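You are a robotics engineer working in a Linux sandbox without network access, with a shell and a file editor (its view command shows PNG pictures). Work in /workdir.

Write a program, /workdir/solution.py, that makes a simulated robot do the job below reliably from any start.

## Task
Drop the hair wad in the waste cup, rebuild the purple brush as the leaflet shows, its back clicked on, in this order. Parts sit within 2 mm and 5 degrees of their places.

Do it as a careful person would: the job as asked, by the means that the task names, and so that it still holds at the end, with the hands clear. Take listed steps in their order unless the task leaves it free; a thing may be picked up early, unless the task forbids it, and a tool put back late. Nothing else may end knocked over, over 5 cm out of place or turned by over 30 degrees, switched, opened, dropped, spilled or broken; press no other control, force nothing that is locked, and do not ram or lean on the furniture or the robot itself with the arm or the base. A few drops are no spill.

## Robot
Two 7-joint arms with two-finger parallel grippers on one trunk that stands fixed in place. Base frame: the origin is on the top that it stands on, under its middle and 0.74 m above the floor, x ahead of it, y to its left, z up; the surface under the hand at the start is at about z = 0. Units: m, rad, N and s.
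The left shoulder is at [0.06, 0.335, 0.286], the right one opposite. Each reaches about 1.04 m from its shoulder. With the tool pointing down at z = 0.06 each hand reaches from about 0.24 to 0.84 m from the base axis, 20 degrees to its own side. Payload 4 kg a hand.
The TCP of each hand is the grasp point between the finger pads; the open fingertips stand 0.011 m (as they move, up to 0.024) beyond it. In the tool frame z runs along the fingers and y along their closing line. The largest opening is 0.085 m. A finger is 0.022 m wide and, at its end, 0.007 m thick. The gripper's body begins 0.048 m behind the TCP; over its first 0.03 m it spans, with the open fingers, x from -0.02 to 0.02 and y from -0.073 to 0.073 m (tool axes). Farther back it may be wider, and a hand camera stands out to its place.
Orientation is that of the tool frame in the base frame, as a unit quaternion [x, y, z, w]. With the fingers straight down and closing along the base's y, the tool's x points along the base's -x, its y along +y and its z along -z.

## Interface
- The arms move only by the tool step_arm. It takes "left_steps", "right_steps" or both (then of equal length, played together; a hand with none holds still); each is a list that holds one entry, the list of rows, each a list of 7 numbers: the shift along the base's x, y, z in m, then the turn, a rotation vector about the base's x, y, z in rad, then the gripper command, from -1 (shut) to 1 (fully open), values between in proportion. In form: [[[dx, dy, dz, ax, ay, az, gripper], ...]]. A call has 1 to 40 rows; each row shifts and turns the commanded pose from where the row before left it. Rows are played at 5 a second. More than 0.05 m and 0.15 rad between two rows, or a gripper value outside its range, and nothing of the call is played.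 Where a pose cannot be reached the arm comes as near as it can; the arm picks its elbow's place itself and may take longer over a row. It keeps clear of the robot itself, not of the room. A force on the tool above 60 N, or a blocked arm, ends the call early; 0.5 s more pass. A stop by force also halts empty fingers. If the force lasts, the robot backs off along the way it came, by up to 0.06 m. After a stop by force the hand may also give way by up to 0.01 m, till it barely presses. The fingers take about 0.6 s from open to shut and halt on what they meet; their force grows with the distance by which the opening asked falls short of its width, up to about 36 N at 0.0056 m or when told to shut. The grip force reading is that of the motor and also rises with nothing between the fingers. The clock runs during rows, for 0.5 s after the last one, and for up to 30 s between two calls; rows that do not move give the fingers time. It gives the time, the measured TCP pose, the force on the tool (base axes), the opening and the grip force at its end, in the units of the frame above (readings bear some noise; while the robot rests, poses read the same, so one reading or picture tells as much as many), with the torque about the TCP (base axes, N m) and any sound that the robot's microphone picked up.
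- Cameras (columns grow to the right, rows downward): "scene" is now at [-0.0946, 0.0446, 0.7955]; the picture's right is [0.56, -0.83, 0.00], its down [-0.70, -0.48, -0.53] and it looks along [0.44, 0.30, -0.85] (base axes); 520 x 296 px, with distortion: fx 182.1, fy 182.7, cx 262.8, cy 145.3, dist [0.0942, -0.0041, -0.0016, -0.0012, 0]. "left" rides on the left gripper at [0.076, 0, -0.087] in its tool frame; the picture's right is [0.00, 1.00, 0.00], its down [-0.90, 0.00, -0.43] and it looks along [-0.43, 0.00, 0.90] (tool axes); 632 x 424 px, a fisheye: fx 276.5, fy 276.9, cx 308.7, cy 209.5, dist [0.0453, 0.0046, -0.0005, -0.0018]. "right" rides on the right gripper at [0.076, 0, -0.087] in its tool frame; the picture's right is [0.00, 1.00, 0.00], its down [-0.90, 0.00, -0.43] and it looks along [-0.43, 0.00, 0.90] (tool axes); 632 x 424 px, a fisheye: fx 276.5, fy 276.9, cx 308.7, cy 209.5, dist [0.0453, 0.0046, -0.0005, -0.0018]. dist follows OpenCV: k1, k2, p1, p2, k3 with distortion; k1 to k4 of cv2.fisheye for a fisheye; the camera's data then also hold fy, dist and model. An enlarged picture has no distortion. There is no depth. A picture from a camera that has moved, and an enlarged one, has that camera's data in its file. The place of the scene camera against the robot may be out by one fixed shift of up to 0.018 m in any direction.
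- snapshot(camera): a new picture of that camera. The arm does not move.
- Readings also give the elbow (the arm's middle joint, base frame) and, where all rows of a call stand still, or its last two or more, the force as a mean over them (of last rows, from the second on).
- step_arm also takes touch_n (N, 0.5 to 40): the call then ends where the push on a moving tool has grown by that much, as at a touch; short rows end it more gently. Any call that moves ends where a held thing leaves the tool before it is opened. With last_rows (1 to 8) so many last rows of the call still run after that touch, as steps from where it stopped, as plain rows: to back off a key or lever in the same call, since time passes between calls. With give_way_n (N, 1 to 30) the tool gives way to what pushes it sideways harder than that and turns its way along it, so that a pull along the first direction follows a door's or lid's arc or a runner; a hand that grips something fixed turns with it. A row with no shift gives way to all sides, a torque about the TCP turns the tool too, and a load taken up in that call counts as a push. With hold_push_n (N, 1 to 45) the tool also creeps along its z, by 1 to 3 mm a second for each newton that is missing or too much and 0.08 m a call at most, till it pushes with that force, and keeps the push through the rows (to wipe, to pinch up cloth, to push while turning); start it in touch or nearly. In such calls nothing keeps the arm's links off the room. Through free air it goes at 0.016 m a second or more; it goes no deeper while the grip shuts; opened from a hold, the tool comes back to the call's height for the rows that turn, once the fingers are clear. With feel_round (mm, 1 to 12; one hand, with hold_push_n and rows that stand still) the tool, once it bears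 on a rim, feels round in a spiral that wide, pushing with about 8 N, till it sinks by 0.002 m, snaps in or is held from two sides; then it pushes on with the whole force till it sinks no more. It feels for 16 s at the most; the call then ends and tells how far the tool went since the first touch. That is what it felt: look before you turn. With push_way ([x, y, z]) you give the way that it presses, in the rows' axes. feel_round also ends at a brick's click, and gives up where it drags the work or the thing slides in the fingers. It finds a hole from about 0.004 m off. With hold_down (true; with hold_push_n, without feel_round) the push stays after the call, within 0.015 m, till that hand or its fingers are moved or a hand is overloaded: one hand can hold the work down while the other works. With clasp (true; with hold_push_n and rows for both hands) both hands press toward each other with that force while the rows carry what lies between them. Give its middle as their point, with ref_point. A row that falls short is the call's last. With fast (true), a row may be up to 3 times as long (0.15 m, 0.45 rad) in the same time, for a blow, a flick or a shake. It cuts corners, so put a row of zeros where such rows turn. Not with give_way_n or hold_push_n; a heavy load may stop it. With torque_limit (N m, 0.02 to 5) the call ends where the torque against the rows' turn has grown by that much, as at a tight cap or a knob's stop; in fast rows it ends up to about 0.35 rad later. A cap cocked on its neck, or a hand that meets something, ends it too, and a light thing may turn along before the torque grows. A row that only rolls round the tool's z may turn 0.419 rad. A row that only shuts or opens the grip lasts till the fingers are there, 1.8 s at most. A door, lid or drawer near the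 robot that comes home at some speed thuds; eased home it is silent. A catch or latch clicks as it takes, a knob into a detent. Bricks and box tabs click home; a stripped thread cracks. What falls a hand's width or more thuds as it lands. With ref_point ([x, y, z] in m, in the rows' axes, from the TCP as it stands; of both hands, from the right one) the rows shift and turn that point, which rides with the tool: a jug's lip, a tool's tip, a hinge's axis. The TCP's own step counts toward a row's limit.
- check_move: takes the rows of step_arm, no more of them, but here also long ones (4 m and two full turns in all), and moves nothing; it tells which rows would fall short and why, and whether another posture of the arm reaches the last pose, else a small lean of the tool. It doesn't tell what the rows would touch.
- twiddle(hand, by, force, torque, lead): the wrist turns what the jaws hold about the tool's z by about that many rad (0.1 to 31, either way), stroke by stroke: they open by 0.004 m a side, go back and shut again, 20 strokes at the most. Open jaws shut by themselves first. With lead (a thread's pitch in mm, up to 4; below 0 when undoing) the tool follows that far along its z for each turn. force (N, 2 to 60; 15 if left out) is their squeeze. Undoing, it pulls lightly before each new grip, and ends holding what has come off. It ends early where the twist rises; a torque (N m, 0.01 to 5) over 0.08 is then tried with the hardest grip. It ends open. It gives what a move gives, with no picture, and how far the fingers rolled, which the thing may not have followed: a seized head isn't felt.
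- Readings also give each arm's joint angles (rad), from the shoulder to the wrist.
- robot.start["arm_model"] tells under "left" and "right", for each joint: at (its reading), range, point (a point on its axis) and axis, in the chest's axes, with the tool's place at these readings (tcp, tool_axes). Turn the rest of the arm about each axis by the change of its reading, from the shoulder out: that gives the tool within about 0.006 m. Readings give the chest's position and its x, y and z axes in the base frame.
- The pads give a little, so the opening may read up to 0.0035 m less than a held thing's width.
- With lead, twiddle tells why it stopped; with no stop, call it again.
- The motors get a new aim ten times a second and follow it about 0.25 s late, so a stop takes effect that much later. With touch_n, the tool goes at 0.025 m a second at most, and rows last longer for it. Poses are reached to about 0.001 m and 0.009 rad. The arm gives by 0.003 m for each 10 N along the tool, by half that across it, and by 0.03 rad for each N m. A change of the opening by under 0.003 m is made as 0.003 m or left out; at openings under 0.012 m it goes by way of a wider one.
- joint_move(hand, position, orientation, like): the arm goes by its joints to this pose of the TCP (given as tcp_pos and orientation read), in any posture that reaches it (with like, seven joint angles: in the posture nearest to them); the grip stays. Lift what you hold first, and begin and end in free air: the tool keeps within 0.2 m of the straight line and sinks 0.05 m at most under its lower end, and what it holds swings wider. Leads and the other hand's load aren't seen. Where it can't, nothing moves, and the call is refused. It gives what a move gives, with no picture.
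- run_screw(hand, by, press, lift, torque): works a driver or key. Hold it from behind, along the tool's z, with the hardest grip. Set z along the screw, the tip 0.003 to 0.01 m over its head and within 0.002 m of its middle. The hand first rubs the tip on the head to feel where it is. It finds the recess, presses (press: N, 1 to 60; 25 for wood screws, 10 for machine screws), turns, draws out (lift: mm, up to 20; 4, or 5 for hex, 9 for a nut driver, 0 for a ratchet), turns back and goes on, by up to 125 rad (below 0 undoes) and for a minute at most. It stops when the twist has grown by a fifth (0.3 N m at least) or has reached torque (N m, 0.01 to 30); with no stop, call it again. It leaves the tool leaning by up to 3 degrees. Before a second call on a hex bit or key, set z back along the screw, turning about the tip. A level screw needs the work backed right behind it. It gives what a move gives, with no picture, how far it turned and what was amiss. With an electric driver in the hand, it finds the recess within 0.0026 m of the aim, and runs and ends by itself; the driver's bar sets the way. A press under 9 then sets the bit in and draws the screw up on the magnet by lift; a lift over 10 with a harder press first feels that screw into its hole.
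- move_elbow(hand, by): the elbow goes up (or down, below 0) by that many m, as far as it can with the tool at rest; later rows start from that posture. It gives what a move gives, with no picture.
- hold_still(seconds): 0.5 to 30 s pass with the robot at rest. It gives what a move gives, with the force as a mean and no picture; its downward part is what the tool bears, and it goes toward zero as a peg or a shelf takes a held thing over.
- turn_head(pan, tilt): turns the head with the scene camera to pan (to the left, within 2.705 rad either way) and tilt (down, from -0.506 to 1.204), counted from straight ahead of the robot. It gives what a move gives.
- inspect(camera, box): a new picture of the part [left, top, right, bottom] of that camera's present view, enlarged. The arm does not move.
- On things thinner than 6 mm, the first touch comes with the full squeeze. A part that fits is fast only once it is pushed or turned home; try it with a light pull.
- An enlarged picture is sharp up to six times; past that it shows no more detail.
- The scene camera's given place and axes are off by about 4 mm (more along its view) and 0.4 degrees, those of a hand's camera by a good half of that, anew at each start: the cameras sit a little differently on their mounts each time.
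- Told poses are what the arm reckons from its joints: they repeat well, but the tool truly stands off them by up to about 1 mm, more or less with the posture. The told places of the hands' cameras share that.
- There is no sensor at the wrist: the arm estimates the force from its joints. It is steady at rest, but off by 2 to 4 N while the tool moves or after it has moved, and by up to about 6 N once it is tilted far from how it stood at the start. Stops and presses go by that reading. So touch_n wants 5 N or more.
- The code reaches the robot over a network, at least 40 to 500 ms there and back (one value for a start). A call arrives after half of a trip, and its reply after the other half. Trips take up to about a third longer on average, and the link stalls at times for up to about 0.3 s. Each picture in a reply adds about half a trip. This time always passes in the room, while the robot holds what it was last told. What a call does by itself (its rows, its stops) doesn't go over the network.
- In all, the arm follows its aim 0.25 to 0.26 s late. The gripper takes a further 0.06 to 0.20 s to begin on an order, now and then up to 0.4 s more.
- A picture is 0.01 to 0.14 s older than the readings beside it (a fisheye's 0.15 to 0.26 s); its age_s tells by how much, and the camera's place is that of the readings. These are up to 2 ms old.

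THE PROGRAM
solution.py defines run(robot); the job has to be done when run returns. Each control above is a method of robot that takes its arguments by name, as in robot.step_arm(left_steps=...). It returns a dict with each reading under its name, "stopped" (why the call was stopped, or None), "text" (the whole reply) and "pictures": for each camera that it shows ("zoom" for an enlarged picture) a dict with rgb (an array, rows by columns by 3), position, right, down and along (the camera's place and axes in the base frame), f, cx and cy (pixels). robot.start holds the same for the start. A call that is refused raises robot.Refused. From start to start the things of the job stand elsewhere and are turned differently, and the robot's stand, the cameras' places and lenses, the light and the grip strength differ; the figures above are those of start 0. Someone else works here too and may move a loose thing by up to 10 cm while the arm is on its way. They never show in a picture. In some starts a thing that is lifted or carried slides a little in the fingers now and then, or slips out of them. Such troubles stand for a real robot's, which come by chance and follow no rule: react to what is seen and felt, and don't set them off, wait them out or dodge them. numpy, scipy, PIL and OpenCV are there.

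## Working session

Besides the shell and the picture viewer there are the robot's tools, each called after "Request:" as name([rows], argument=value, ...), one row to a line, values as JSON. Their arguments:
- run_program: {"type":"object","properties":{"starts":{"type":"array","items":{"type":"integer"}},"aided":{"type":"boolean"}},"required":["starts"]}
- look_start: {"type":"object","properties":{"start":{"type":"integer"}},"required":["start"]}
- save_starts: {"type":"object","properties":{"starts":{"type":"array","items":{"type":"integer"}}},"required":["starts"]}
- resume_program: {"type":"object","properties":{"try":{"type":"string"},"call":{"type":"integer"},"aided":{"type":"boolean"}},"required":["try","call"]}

Start 0 reads:
clock: 0.0
left_tcp_pos: [0.3688, 0.5072, 0.3357]
left_orientation: [0.001, 1.0, 0.0, 0.0]
left_force: [0.0, 0.0, 0.0]
left_ft_torque: [0.0, 0.0, 0.0]
left_gripper_width: 0.0852
left_grasp_force: 0.0
left_joint angles: [-0.021, 0.112, 0.574, 1.662, -0.061, 1.386, -2.538]
left_elbow: [0.1111, 0.337, 0.704]
right_tcp_pos: [0.374, 0.0411, 0.2633]
right_orientation: [0.001, 1.0, 0.0, 0.0]
right_force: [0.0, 0.0, 0.0]
right_ft_torque: [0.0, 0.0, 0.0]
right_gripper_width: 0.0852
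right_grasp_force: 0.0
right_joint angles: [0.866, 0.456, 0.0, 1.408, 0.0, 1.278, 2.276]
right_elbow: [0.1839, -0.192, 0.6639]
chest position: [0.0001, -0.0, 0.2859]
chest axes: [[1.0, -0.0004, 0.0], [0.0004, 1.0, 0.0], [0.0, 0.0, 1.0]]
head pan, tilt: [0.599, 1.011]
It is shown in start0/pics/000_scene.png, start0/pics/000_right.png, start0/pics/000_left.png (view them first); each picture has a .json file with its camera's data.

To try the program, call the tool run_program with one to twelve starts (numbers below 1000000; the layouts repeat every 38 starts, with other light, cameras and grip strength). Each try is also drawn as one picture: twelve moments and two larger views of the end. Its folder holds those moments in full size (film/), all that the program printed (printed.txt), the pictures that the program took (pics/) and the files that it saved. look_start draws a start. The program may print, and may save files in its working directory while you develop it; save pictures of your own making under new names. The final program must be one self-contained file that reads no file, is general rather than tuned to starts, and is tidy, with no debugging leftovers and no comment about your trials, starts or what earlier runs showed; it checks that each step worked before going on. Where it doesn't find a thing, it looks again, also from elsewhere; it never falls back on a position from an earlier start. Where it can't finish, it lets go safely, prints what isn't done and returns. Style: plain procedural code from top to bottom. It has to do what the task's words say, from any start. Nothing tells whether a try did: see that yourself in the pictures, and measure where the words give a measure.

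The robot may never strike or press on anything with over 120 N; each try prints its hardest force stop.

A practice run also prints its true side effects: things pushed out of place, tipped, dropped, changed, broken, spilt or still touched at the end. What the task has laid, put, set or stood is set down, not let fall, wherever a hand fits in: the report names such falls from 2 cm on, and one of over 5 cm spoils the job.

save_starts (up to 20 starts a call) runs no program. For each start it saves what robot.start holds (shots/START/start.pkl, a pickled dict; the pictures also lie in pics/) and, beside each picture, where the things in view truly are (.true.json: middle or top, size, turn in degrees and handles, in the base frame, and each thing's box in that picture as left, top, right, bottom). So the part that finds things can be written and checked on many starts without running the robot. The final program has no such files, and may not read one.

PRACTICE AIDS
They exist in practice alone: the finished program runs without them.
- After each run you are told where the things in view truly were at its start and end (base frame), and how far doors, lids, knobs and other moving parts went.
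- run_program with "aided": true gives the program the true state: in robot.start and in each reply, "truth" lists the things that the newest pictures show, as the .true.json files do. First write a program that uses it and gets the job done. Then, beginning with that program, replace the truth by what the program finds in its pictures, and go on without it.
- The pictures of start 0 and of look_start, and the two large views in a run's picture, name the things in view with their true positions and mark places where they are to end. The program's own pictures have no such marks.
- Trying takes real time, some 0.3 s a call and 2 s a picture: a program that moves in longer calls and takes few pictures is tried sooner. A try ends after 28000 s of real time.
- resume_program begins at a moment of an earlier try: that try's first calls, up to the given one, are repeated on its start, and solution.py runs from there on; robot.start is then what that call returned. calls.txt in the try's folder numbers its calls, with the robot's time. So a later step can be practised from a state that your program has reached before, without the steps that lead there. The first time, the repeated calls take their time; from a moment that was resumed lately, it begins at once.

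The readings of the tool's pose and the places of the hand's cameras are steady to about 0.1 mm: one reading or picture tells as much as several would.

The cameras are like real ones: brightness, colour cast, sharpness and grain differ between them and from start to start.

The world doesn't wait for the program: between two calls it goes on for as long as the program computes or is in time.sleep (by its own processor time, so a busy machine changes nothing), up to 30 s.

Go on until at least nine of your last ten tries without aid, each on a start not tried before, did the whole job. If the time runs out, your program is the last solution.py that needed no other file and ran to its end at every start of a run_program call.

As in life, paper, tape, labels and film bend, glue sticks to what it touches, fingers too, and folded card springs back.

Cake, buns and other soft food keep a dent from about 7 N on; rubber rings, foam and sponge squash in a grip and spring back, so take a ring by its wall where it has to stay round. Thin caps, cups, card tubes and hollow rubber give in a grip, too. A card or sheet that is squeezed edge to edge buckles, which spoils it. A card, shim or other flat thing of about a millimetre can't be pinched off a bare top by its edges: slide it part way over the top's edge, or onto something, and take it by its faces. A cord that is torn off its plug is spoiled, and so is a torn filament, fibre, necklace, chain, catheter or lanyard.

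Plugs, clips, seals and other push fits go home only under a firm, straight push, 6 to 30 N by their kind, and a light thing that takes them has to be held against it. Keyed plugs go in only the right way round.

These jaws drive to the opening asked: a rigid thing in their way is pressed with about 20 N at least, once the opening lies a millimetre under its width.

```bash
cd /workdir; ls -laR . | head -50; cat start0/pics/*.json; nproc; free -g; python3 -c "import cv2, scipy, numpy; print(cv2.__version__, scipy.__version__, numpy.__version__)"; pip list 2>/dev/null
```

```text
.:
total 16
drwxr-xr-x  4 agent agent 4096 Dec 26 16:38 .
drwxr-xr-x 22 root  root  4096 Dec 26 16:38 ..
drwxr-xr-x  2 agent agent 4096 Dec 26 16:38 pics
drwxr-xr-x  3 agent agent 4096 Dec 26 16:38 start0

./pics:
total 8
drwxr-xr-x 2 agent agent 4096 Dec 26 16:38 .
drwxr-xr-x 4 agent agent 4096 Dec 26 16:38 ..

./start0:
total 12
drwxr-xr-x 3 agent agent 4096 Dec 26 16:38 .
drwxr-xr-x 4 agent agent 4096 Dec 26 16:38 ..
drwxr-xr-x 2 agent agent 4096 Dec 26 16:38 pics

./start0/pics:
total 980
drwxr-xr-x 2 agent agent   4096 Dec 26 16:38 .
drwxr-xr-x 3 agent agent   4096 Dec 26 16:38 ..
-rw-r--r-- 1 agent agent    273 Jan  1  1970 000_left.json
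-rw-r--r-- 1 agent agent 358199 Jan  1  1970 000_left.png
-rw-r--r-- 1 agent agent    270 Jan  1  1970 000_right.json
-rw-r--r-- 1 agent agent 361387 Jan  1  1970 000_right.png
-rw-r--r-- 1 agent agent    278 Jan  1  1970 000_scene.json
-rw-r--r-- 1 agent agent 254973 Jan  1  1970 000_scene.png
{"position": [0.2936, 0.5072, 0.4233], "right": [-0.0003, 1.0, -0.0015], "down": [0.9026, 0.001, 0.4305], "along": [0.4304, -0.0012, -0.9026], "f": 276.5, "cx": 308.7, "cy": 209.5, "fy": 276.9, "dist": [0.0453, 0.0046, -0.0005, -0.0018], "model": "fisheye", "age_s": 0.206}{"position": [0.2987, 0.0405, 0.3501], "right": [0.0, 1.0, -0.0015], "down": [0.9024, 0.0006, 0.4308], "along": [0.4308, -0.0014, -0.9024], "f": 276.5, "cx": 308.7, "cy": 209.5, "fy": 276.9, "dist": [0.0453, 0.0046, -0.0005, -0.0018], "model": "fisheye", "age_s": 0.188}{"position": [-0.0946, 0.0446, 0.7955], "right": [0.563, -0.8264, 0.0], "down": [-0.7004, -0.4771, -0.5309], "along": [0.4387, 0.2989, -0.8475], "f": 182.1, "cx": 262.8, "cy": 145.3, "fy": 182.7, "dist": [0.0942, -0.0041, -0.0016, -0.0012, 0], "model": "radial", "age_s": 0.079}2
               total        used        free      shared  buff/cache   available
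Mem:               3           0           3           0           0           3
Swap:              0           0           0
4.12.0 1.16.1 2.3.5
```

View /workdir/start0/pics/000_scene.png

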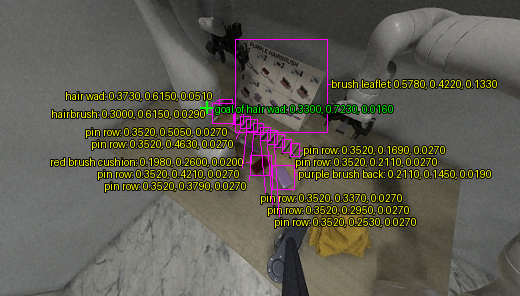

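View /workdir/start0/pics/000_right.png

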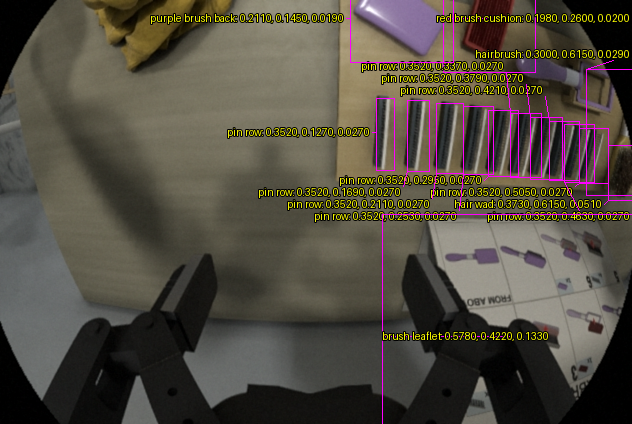

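View /workdir/start0/pics/000_left.png

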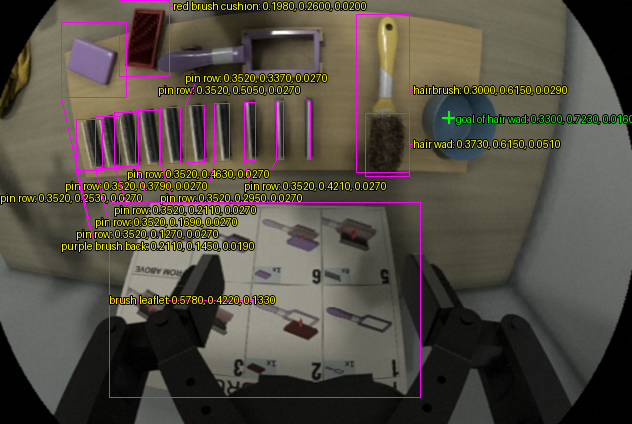

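Request:
save_starts(starts=[0,1,2,3,4,5,6,7,8,9,10,11,12,13,14,15,16,17,18,19])

```text
shots/0: start.pkl, pics/000_scene.true.json, pics/000_right.true.json, pics/000_left.true.json
shots/1: start.pkl, pics/000_scene.true.json, pics/000_right.true.json, pics/000_left.true.json
shots/2: start.pkl, pics/000_scene.true.json, pics/000_right.true.json, pics/000_left.true.json
shots/3: start.pkl, pics/000_scene.true.json, pics/000_right.true.json, pics/000_left.true.json
shots/4: start.pkl, pics/000_scene.true.json, pics/000_right.true.json, pics/000_left.true.json
shots/5: start.pkl, pics/000_scene.true.json, pics/000_right.true.json, pics/000_left.true.json
shots/6: start.pkl, pics/000_scene.true.json, pics/000_right.true.json, pics/000_left.true.json
shots/7: start.pkl, pics/000_scene.true.json, pics/000_right.true.json, pics/000_left.true.json
shots/8: start.pkl, pics/000_scene.true.json, pics/000_right.true.json, pics/000_left.true.json
shots/9: start.pkl, pics/000_scene.true.json, pics/000_right.true.json, pics/000_left.true.json
shots/10: start.pkl, pics/000_scene.true.json, pics/000_right.true.json, pics/000_left.true.json
shots/11: start.pkl, pics/000_scene.true.json, pics/000_right.true.json, pics/000_left.true.json
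shots/12: start.pkl, pics/000_scene.true.json, pics/000_right.true.json, pics/000_left.true.json
shots/13: start.pkl, pics/000_scene.true.json, pics/000_right.true.json, pics/000_left.true.json
shots/14: start.pkl, pics/000_scene.true.json, pics/000_right.true.json, pics/000_left.true.json
shots/15: start.pkl, pics/000_scene.true.json, pics/000_right.true.json, pics/000_left.true.json
shots/16: start.pkl, pics/000_scene.true.json, pics/000_right.true.json, pics/000_left.true.json
shots/17: start.pkl, pics/000_scene.true.json, pics/000_right.true.json, pics/000_left.true.json
shots/18: start.pkl, pics/000_scene.true.json, pics/000_right.true.json, pics/000_left.true.json
shots/19: start.pkl, pics/000_scene.true.json, pics/000_right.true.json, pics/000_left.true.json
```

Request:
look_start(start=1)

```text
clock: 0.0
left_tcp_pos: [0.3808, 0.4803, 0.3823]
left_orientation: [0.0, 1.0, 0.0, 0.0]
left_force: [0.0, 0.0, 0.0]
left_ft_torque: [0.0, 0.0, 0.0]
left_gripper_width: 0.0852
left_grasp_force: 0.0
left_joint angles: [-0.063, 0.091, 0.426, 1.527, -0.037, 1.531, -2.653]
left_elbow: [0.101, 0.3382, 0.7051]
right_tcp_pos: [0.3748, 0.0287, 0.2637]
right_orientation: [0.001, 1.0, 0.0, -0.001]
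right_force: [0.0, 0.0, 0.0]
right_ft_torque: [0.0, 0.0, 0.0]
right_gripper_width: 0.0852
right_grasp_force: 0.0
right_joint angles: [0.84, 0.436, -0.01, 1.438, 0.003, 1.267, 2.29]
right_elbow: [0.1831, -0.2011, 0.6671]
chest position: [-0.0, 0.0001, 0.2859]
chest axes: [[1.0, -0.0004, 0.0], [0.0004, 1.0, 0.0], [0.0, 0.0, 1.0]]
head pan, tilt: [0.435, 1.051]
pictures: runs/002_start1/pics/000_scene.png, runs/002_start1/pics/000_right.png, runs/002_start1/pics/000_left.png
```

```bash
cd /workdir; ls shots/0 shots/0/pics; for c in scene left right; do cat shots/0/pics/000_$c.true.json; echo; done; python3 -c "
import pickle
d=pickle.load(open('shots/0/start.pkl','rb'))
for k,v in d.items():
    if k!='pictures': print(k, v)
for k,v in d['pictures'].items():
    print(k,{a:(b if a!='rgb' else b.shape) for a,b in v.items()})
"
```

```text
shots/0:
pics
start.pkl

shots/0/pics:
000_left.json
000_left.png
000_left.true.json
000_right.json
000_right.png
000_right.true.json
000_scene.json
000_scene.png
000_scene.true.json
{"time_s": 0.0, "things": [{"name": "hair wad", "centre": [0.373, 0.615, 0.051], "size": [0.083, 0.049, 0.021], "yaw": 0.0, "tilt": 0, "foot_top_z": [0.04, 0.061], "box": [219, 99, 232, 113]}, {"name": "waste cup", "top": [0.33, 0.723, 0.016], "size": [0.065, 0.065], "yaw": -90.0}, {"name": "red brush cushion", "centre": [0.198, 0.26, 0.02], "size": [0.091, 0.052, 0.016], "yaw": 165.0, "tilt": 0, "foot_top_z": [0.012, 0.028], "box": [250, 155, 271, 175]}, {"name": "pin row", "centre": [0.352, 0.505, 0.027], "size": [0.082, 0.004, 0.031], "yaw": 0.0, "tilt": 0, "foot_top_z": [0.012, 0.043], "box": [234, 112, 243, 124]}, {"name": "pin row", "centre": [0.352, 0.463, 0.027], "size": [0.082, 0.004, 0.031], "yaw": 0.0, "tilt": 0, "foot_top_z": [0.012, 0.043], "box":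 [240, 116, 250, 128]}, {"name": "pin row", "centre": [0.352, 0.421, 0.027], "size": [0.082, 0.004, 0.031], "yaw": 0.0, "tilt": 0, "foot_top_z": [0.012, 0.043], "box": [246, 119, 257, 131]}, {"name": "pin row", "centre": [0.352, 0.379, 0.027], "size": [0.082, 0.004, 0.031], "yaw": 0.0, "tilt": 0, "foot_top_z": [0.012, 0.043], "box": [253, 123, 263, 134]}, {"name": "pin row", "centre": [0.352, 0.337, 0.027], "size": [0.082, 0.004, 0.031], "yaw": 0.0, "tilt": 0, "foot_top_z": [0.012, 0.043], "box": [260, 127, 270, 140]}, {"name": "pin row", "centre": [0.352, 0.295, 0.027], "size": [0.082, 0.004, 0.031], "yaw": 0.0, "tilt": 0, "foot_top_z": [0.012, 0.043], "box": [267, 130, 277, 144]}, {"name": "pin row", "centre": [0.352, 0.253, 0.027], "size": [0.082, 0.004, 0.031], "yaw": 0.0, "tilt": 0, "foot_top_z": [0.012, 0.043], "box": [274, 134, 284, 147]}, {"name": "pin row", "centre": [0.352, 0.211, 0.027], "size": [0.082, 0.004, 0.031], "yaw": 0.0, "tilt": 0, "foot_top_z": [0.012, 0.043], "box": [282, 139, 291, 152]}, {"name": "pin row", "centre": [0.352, 0.169, 0.027], "size": [0.082, 0.004, 0.031], "yaw": 0.0, "tilt": 0, "foot_top_z": [0.012, 0.043], "box": [290, 143, 299, 156]}, {"name": "pin row", "centre": [0.352, 0.127, 0.027], "size": [0.082, 0.004, 0.031], "yaw": 0.0, "tilt": 0, "foot_top_z": [0.012, 0.043]}, {"name": "purple brush back", "centre": [0.211, 0.145, 0.019], "size": [0.098, 0.058, 0.014], "yaw": -118.0, "tilt": 0, "foot_top_z": [0.012, 0.026], "box": [272, 165, 294, 189]}, {"name": "hairbrush", "centre": [0.3, 0.615, 0.029], "size": [0.224, 0.056, 0.033], "yaw": 0.0, "tilt": 0, "foot_top_z": [0.012, 0.045], "box": [212, 103, 233, 123]}, {"name": "brush leaflet", "centre": [0.578, 0.422, 0.133], "size": [0.42, 0.193, 0.265], "yaw": -91.0, "tilt": 0, "foot_top_z":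 [0.0, 0.265], "box": [235, 39, 327, 132]}]}
{"time_s": 0.0, "things": [{"name": "hair wad", "centre": [0.373, 0.615, 0.051], "size": [0.083, 0.049, 0.021], "yaw": 0.0, "tilt": 0, "foot_top_z": [0.04, 0.061], "box": [365, 113, 409, 176]}, {"name": "waste cup", "top": [0.33, 0.723, 0.016], "size": [0.065, 0.065], "yaw": -90.0}, {"name": "red brush cushion", "centre": [0.198, 0.26, 0.02], "size": [0.091, 0.052, 0.016], "yaw": 165.0, "tilt": 0, "foot_top_z": [0.012, 0.028], "box": [119, 0, 169, 76]}, {"name": "pin row", "centre": [0.352, 0.505, 0.027], "size": [0.082, 0.004, 0.031], "yaw": 0.0, "tilt": 0, "foot_top_z": [0.012, 0.043], "box": [307, 101, 310, 159]}, {"name": "pin row", "centre": [0.352, 0.463, 0.027], "size": [0.082, 0.004, 0.031], "yaw": 0.0, "tilt": 0, "foot_top_z": [0.012, 0.043], "box": [276, 101, 283, 159]}, {"name": "pin row", "centre": [0.352, 0.421, 0.027], "size": [0.082, 0.004, 0.031], "yaw": 0.0, "tilt": 0, "foot_top_z": [0.012, 0.043], "box": [244, 102, 255, 160]}, {"name": "pin row", "centre": [0.352, 0.379, 0.027], "size": [0.082, 0.004, 0.031], "yaw": 0.0, "tilt": 0, "foot_top_z": [0.012, 0.043], "box": [214, 103, 229, 161]}, {"name": "pin row", "centre": [0.352, 0.337, 0.027], "size": [0.082, 0.004, 0.031], "yaw": 0.0, "tilt": 0, "foot_top_z": [0.012, 0.043], "box": [185, 105, 204, 162]}, {"name": "pin row", "centre": [0.352, 0.295, 0.027], "size": [0.082, 0.004, 0.031], "yaw": 0.0, "tilt": 0, "foot_top_z": [0.012, 0.043], "box": [160, 107, 180, 163]}, {"name": "pin row", "centre": [0.352, 0.253, 0.027], "size": [0.082, 0.004, 0.031], "yaw": 0.0, "tilt": 0, "foot_top_z": [0.012, 0.043], "box": [135, 110, 159, 165]}, {"name": "pin row", "centre": [0.352, 0.211, 0.027], "size": [0.082, 0.004, 0.031], "yaw": 0.0, "tilt": 0, "foot_top_z": [0.012,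 0.043], "box": [114, 112, 138, 166]}, {"name": "pin row", "centre": [0.352, 0.169, 0.027], "size": [0.082, 0.004, 0.031], "yaw": 0.0, "tilt": 0, "foot_top_z": [0.012, 0.043], "box": [95, 116, 119, 168]}, {"name": "pin row", "centre": [0.352, 0.127, 0.027], "size": [0.082, 0.004, 0.031], "yaw": 0.0, "tilt": 0, "foot_top_z": [0.012, 0.043], "box": [76, 119, 102, 170]}, {"name": "purple brush back", "centre": [0.211, 0.145, 0.019], "size": [0.098, 0.058, 0.014], "yaw": -118.0, "tilt": 0, "foot_top_z": [0.012, 0.026], "box": [61, 22, 126, 97]}, {"name": "hairbrush", "centre": [0.3, 0.615, 0.029], "size": [0.224, 0.056, 0.033], "yaw": 0.0, "tilt": 0, "foot_top_z": [0.012, 0.045], "box": [356, 14, 409, 172]}, {"name": "brush leaflet", "centre": [0.578, 0.422, 0.133], "size": [0.42, 0.193, 0.265], "yaw": -91.0, "tilt": 0, "foot_top_z": [0.0, 0.265], "box": [109, 202, 420, 397]}]}
{"time_s": 0.0, "things": [{"name": "hair wad", "centre": [0.373, 0.615, 0.051], "size": [0.083, 0.049, 0.021], "yaw": 0.0, "tilt": 0, "foot_top_z": [0.04, 0.061], "box": [608, 145, 640, 200]}, {"name": "waste cup", "top": [0.33, 0.723, 0.016], "size": [0.065, 0.065], "yaw": -90.0}, {"name": "red brush cushion", "centre": [0.198, 0.26, 0.02], "size": [0.091, 0.052, 0.016], "yaw": 165.0, "tilt": 0, "foot_top_z": [0.012, 0.028], "box": [443, -31, 535, 72]}, {"name": "pin row", "centre": [0.352, 0.505, 0.027], "size": [0.082, 0.004, 0.031], "yaw": 0.0, "tilt": 0, "foot_top_z": [0.012, 0.043], "box": [579, 128, 608, 183]}, {"name": "pin row", "centre": [0.352, 0.463, 0.027], "size": [0.082, 0.004, 0.031], "yaw": 0.0, "tilt": 0, "foot_top_z": [0.012, 0.043], "box": [564, 124, 594, 182]}, {"name": "pin row", "centre": [0.352, 0.421, 0.027], "size": [0.082, 0.004, 0.031], "yaw": 0.0, "tilt": 0, "foot_top_z":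 [0.012, 0.043], "box": [549, 121, 579, 180]}, {"name": "pin row", "centre": [0.352, 0.379, 0.027], "size": [0.082, 0.004, 0.031], "yaw": 0.0, "tilt": 0, "foot_top_z": [0.012, 0.043], "box": [530, 117, 562, 179]}, {"name": "pin row", "centre": [0.352, 0.337, 0.027], "size": [0.082, 0.004, 0.031], "yaw": 0.0, "tilt": 0, "foot_top_z": [0.012, 0.043], "box": [510, 113, 541, 177]}, {"name": "pin row", "centre": [0.352, 0.295, 0.027], "size": [0.082, 0.004, 0.031], "yaw": 0.0, "tilt": 0, "foot_top_z": [0.012, 0.043], "box": [488, 110, 518, 176]}, {"name": "pin row", "centre": [0.352, 0.253, 0.027], "size": [0.082, 0.004, 0.031], "yaw": 0.0, "tilt": 0, "foot_top_z": [0.012, 0.043], "box": [463, 106, 493, 174]}, {"name": "pin row", "centre": [0.352, 0.211, 0.027], "size": [0.082, 0.004, 0.031], "yaw": 0.0, "tilt": 0, "foot_top_z": [0.012, 0.043], "box": [436, 103, 463, 173]}, {"name": "pin row", "centre": [0.352, 0.169, 0.027], "size": [0.082, 0.004, 0.031], "yaw": 0.0, "tilt": 0, "foot_top_z": [0.012, 0.043], "box": [407, 100, 429, 171]}, {"name": "pin row", "centre": [0.352, 0.127, 0.027], "size": [0.082, 0.004, 0.031], "yaw": 0.0, "tilt": 0, "foot_top_z": [0.012, 0.043], "box": [376, 98, 394, 170]}, {"name": "purple brush back", "centre": [0.211, 0.145, 0.019], "size": [0.098, 0.058, 0.014], "yaw": -118.0, "tilt": 0, "foot_top_z": [0.012, 0.026], "box": [350, -29, 453, 62]}, {"name": "hairbrush", "centre": [0.3, 0.615, 0.029], "size": [0.224, 0.056, 0.033], "yaw": 0.0, "tilt": 0, "foot_top_z": [0.012, 0.045], "box": [586, 69, 641, 195]}, {"name": "brush leaflet", "centre": [0.578, 0.422, 0.133], "size": [0.42, 0.193, 0.265], "yaw": -91.0, "tilt": 0, "foot_top_z": [0.0, 0.265], "box": [382, 214, 641, 461]}]}
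stopped None
text clock: 0.0
left_tcp_pos: [0.3688, 0.5072, 0.3357]
left_orientation: [0.001, 1.0, 0.0, 0.0]
left_force: [0.0, 0.0, 0.0]
left_ft_torque: [0.0, 0.0, 0.0]
left_gripper_width: 0.0852
left_grasp_force: 0.0
left_joint angles: [-0.021, 0.112, 0.574, 1.662, -0.061, 1.386, -2.538]
left_elbow: [0.1111, 0.337, 0.704]
right_tcp_pos: [0.374, 0.0411, 0.2633]
right_orientation: [0.001, 1.0, 0.0, 0.0]
right_force: [0.0, 0.0, 0.0]
right_ft_torque: [0.0, 0.0, 0.0]
right_gripper_width: 0.0852
right_grasp_force: 0.0
right_joint angles: [0.866, 0.456, 0.0, 1.408, 0.0, 1.278, 2.276]
right_elbow: [0.1839, -0.192, 0.6639]
chest position: [0.0001, -0.0, 0.2859]
chest axes: [[1.0, -0.0004, 0.0], [0.0004, 1.0, 0.0], [0.0, 0.0, 1.0]]
head pan, tilt: [0.599, 1.011]
clock 0.0
left_tcp_pos [0.3688, 0.5072, 0.3357]
left_orientation [0.001, 1.0, 0.0, 0.0]
left_force [0.0, 0.0, 0.0]
left_ft_torque [0.0, 0.0, 0.0]
left_gripper_width 0.0852
left_grasp_force 0.0
left_joint angles [-0.021, 0.112, 0.574, 1.662, -0.061, 1.386, -2.538]
left_elbow [0.1111, 0.337, 0.704]
right_tcp_pos [0.374, 0.0411, 0.2633]
right_orientation [0.001, 1.0, 0.0, 0.0]
right_force [0.0, 0.0, 0.0]
right_ft_torque [0.0, 0.0, 0.0]
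right_gripper_width 0.0852
right_grasp_force 0.0
right_joint angles [0.866, 0.456, 0.0, 1.408, 0.0, 1.278, 2.276]
right_elbow [0.1839, -0.192, 0.6639]
chest position [0.0001, -0.0, 0.2859]
chest axes [[1.0, -0.0004, 0.0], [0.0004, 1.0, 0.0], [0.0, 0.0, 1.0]]
head pan, tilt [0.599, 1.011]
arm_model {'left': {'at': [-0.02025, 0.11222, 0.57474, 1.66208, -0.06196, 1.38544, -2.53753], 'range': [[-3.05433, 3.05433], [-2.19911, 2.19911], [-3.05433, 3.05433], [0.03491, 2.53073], [-3.05433, 3.05433], [-2.04204, 2.04204], [-3.05433, 3.05433]], 'point': [[0.06, 0.33, -0.1283], [0.0599, 0.3354, 0.0], [0.0833, 0.3422, 0.2091], [0.1104, 0.3374, 0.4178], [0.2826, 0.4484, 0.379], [0.3684, 0.5074, 0.3595], [0.3686, 0.5073, 0.192]], 'axis': [[0.0, 0.0, -1.0], [-0.0203, 0.9998, 0.0], [0.1119, 0.0023, 0.9937], [-0.5572, 0.8282, 0.0608], [0.8092, 0.5579, -0.1841], [-0.5676, 0.8233, 0.0], [0.0002, 0.0001, -1.0]], 'slides': [False, False, False, False, False, False, False], 'tcp': [0.3686, 0.5073, 0.05], 'tool_axes': [[-1.0, 0.0005, -0.0002], [0.0005, 1.0, 0.0001], [0.0002, 0.0001, -1.0]]}, 'right': {'at': [0.86638, 0.45571, 0.0007, 1.40778, 0.00017, 1.27758, 2.27521], 'range': [[-3.05433, 3.05433], [-2.19911, 2.19911], [-3.05433, 3.05433], [0.03491, 2.53073], [-3.05433, 3.05433], [-2.04204, 2.04204], [-3.05433, 3.05433]], 'point': [[0.06, -0.33, -0.1283], [0.0641, -0.3335, 0.0], [0.1289, -0.2671, 0.1889], [0.184, -0.1924, 0.3779], [0.3085, -0.0362, 0.3177], [0.3741, 0.0411, 0.2871], [0.374, 0.0412, 0.1197]], 'axis': [[0.0, 0.0, 1.0], [-0.762, 0.6476, 0.0], [-0.285, -0.3354, -0.8979], [-0.7617, 0.648, -0.0003], [-0.6205, -0.7292, 0.2886], [-0.7617, 0.6479, -0.0004], [-0.0006, -0.0001, 1.0]], 'slides': [False, False, False, False, False, False, False], 'tcp': [0.3741, 0.0412, -0.0224], 'tool_axes':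 [[-1.0, 0.0005, -0.0006], [0.0005, 1.0, 0.0001], [0.0006, 0.0001, -1.0]]}}
scene {'position': array([-0.0946,  0.0446,  0.7955]), 'right': array([ 0.563 , -0.8264,  0.    ]), 'down': array([-0.7004, -0.4771, -0.5309]), 'along': array([ 0.4387,  0.2989, -0.8475]), 'f': 182.1, 'cx': 262.8, 'cy': 145.3, 'fy': 182.7, 'dist': array([ 0.0942, -0.0041, -0.0016, -0.0012,  0.    ]), 'model': 'radial', 'age_s': 0.079, 'rgb': (296, 520, 3)}
right {'position': array([0.2987, 0.0405, 0.3501]), 'right': array([ 0.    ,  1.    , -0.0015]), 'down': array([9.024e-01, 6.000e-04, 4.308e-01]), 'along': array([ 0.4308, -0.0014, -0.9024]), 'f': 276.5, 'cx': 308.7, 'cy': 209.5, 'fy': 276.9, 'dist': array([ 0.0453,  0.0046, -0.0005, -0.0018]), 'model': 'fisheye', 'age_s': 0.188, 'rgb': (424, 632, 3)}
left {'position': array([0.2936, 0.5072, 0.4233]), 'right': array([-3.0e-04,  1.0e+00, -1.5e-03]), 'down': array([0.9026, 0.001 , 0.4305]), 'along': array([ 0.4304, -0.0012, -0.9026]), 'f': 276.5, 'cx': 308.7, 'cy': 209.5, 'fy': 276.9, 'dist': array([ 0.0453,  0.0046, -0.0005, -0.0018]), 'model': 'fisheye', 'age_s': 0.206, 'rgb': (424, 632, 3)}
```

Request:
save_starts(starts=[20,21,22,23,24,25,26,27,28,29,30,31,32,33,34,35,36,37])

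```text
shots/20: start.pkl, pics/000_scene.true.json, pics/000_right.true.json, pics/000_left.true.json
shots/21: start.pkl, pics/000_scene.true.json, pics/000_right.true.json, pics/000_left.true.json
shots/22: start.pkl, pics/000_scene.true.json, pics/000_right.true.json, pics/000_left.true.json
shots/23: start.pkl, pics/000_scene.true.json, pics/000_right.true.json, pics/000_left.true.json
shots/24: start.pkl, pics/000_scene.true.json, pics/000_right.true.json, pics/000_left.true.json
shots/25: start.pkl, pics/000_scene.true.json, pics/000_right.true.json, pics/000_left.true.json
shots/26: start.pkl, pics/000_scene.true.json, pics/000_right.true.json, pics/000_left.true.json
shots/27: start.pkl, pics/000_scene.true.json, pics/000_right.true.json, pics/000_left.true.json
shots/28: start.pkl, pics/000_scene.true.json, pics/000_right.true.json, pics/000_left.true.json
shots/29: start.pkl, pics/000_scene.true.json, pics/000_right.true.json, pics/000_left.true.json
shots/30: start.pkl, pics/000_scene.true.json, pics/000_right.true.json, pics/000_left.true.json
shots/31: start.pkl, pics/000_scene.true.json, pics/000_right.true.json, pics/000_left.true.json
shots/32: start.pkl, pics/000_scene.true.json, pics/000_right.true.json, pics/000_left.true.json
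shots/33: start.pkl, pics/000_scene.true.json, pics/000_right.true.json, pics/000_left.true.json
shots/34: start.pkl, pics/000_scene.true.json, pics/000_right.true.json, pics/000_left.true.json
shots/35: start.pkl, pics/000_scene.true.json, pics/000_right.true.json, pics/000_left.true.json
shots/36: start.pkl, pics/000_scene.true.json, pics/000_right.true.json, pics/000_left.true.json
shots/37: start.pkl, pics/000_scene.true.json, pics/000_right.true.json, pics/000_left.true.json
```

```bash
cd /workdir; mkdir -p tools view; cat > tools/mont.py <<'E'
import pickle, numpy as np, cv2, sys
def load(s): return pickle.load(open(f'/workdir/shots/{s}/start.pkl','rb'))
for name,rng in (('a',range(0,12)),('b',range(12,24)),('c',range(24,38))):
    ims=[]
    for s in rng:
        im=load(s)['pictures']['left']['rgb'][::-1,::-1].copy()
        cv2.putText(im,str(s),(10,30),0,1,(255,255,0),2)
        ims.append(im)
    while len(ims)%3: ims.append(ims[0]*0)
    m=np.vstack([np.hstack(ims[i:i+3]) for i in range(0,len(ims),3)])
    cv2.imwrite(f'/workdir/view/m_{name}.png',m[...,::-1])
E
python3 tools/mont.py
python3 - <<'E'
import json,pickle
for s in range(38):
    T={}
    for c in ('scene','left','right'):
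        for t in json.load(open(f'/workdir/shots/{s}/pics/000_{c}.true.json'))['things']:
            T[(t['name'],tuple(t.get('centre',t.get('top'))))]=t
    d=pickle.load(open(f'/workdir/shots/{s}/start.pkl','rb'))
    rows=[t for (n,c),t in T.items() if n=='pin row']
    print(s,'L',d['left_tcp_pos'],'R',d['right_tcp_pos'], len(rows),'rows',rows[0]['centre'],rows[-1]['centre'],rows[0]['yaw'],set(tuple(r['size']) for r in rows))
    print('    ',' | '.join(f"{n.split()[-1]} {c} {t['size']} {t['yaw']}" for (n,c),t in T.items() if n!='pin row'))
E
```

```text
0 L [0.3688, 0.5072, 0.3357] R [0.374, 0.0411, 0.2633] 10 rows [0.352, 0.505, 0.027] [0.352, 0.127, 0.027] 0.0 {(0.082, 0.004, 0.031)}
     wad (0.373, 0.615, 0.051) [0.083, 0.049, 0.021] 0.0 | cup (0.33, 0.723, 0.016) [0.065, 0.065] -90.0 | cushion (0.198, 0.26, 0.02) [0.091, 0.052, 0.016] 165.0 | back (0.211, 0.145, 0.019) [0.098, 0.058, 0.014] -118.0 | hairbrush (0.3, 0.615, 0.029) [0.224, 0.056, 0.033] 0.0 | leaflet (0.578, 0.422, 0.133) [0.42, 0.193, 0.265] -91.0
1 L [0.3808, 0.4803, 0.3823] R [0.3748, 0.0287, 0.2637] 10 rows [0.402, 0.455, 0.027] [0.402, 0.077, 0.027] 0.0 {(0.082, 0.004, 0.031)}Traceback (most recent call last):
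  File "<stdin>", line 10, in <module>
  File "<stdin>", line 10, in <genexpr>
KeyError: 'size'
```

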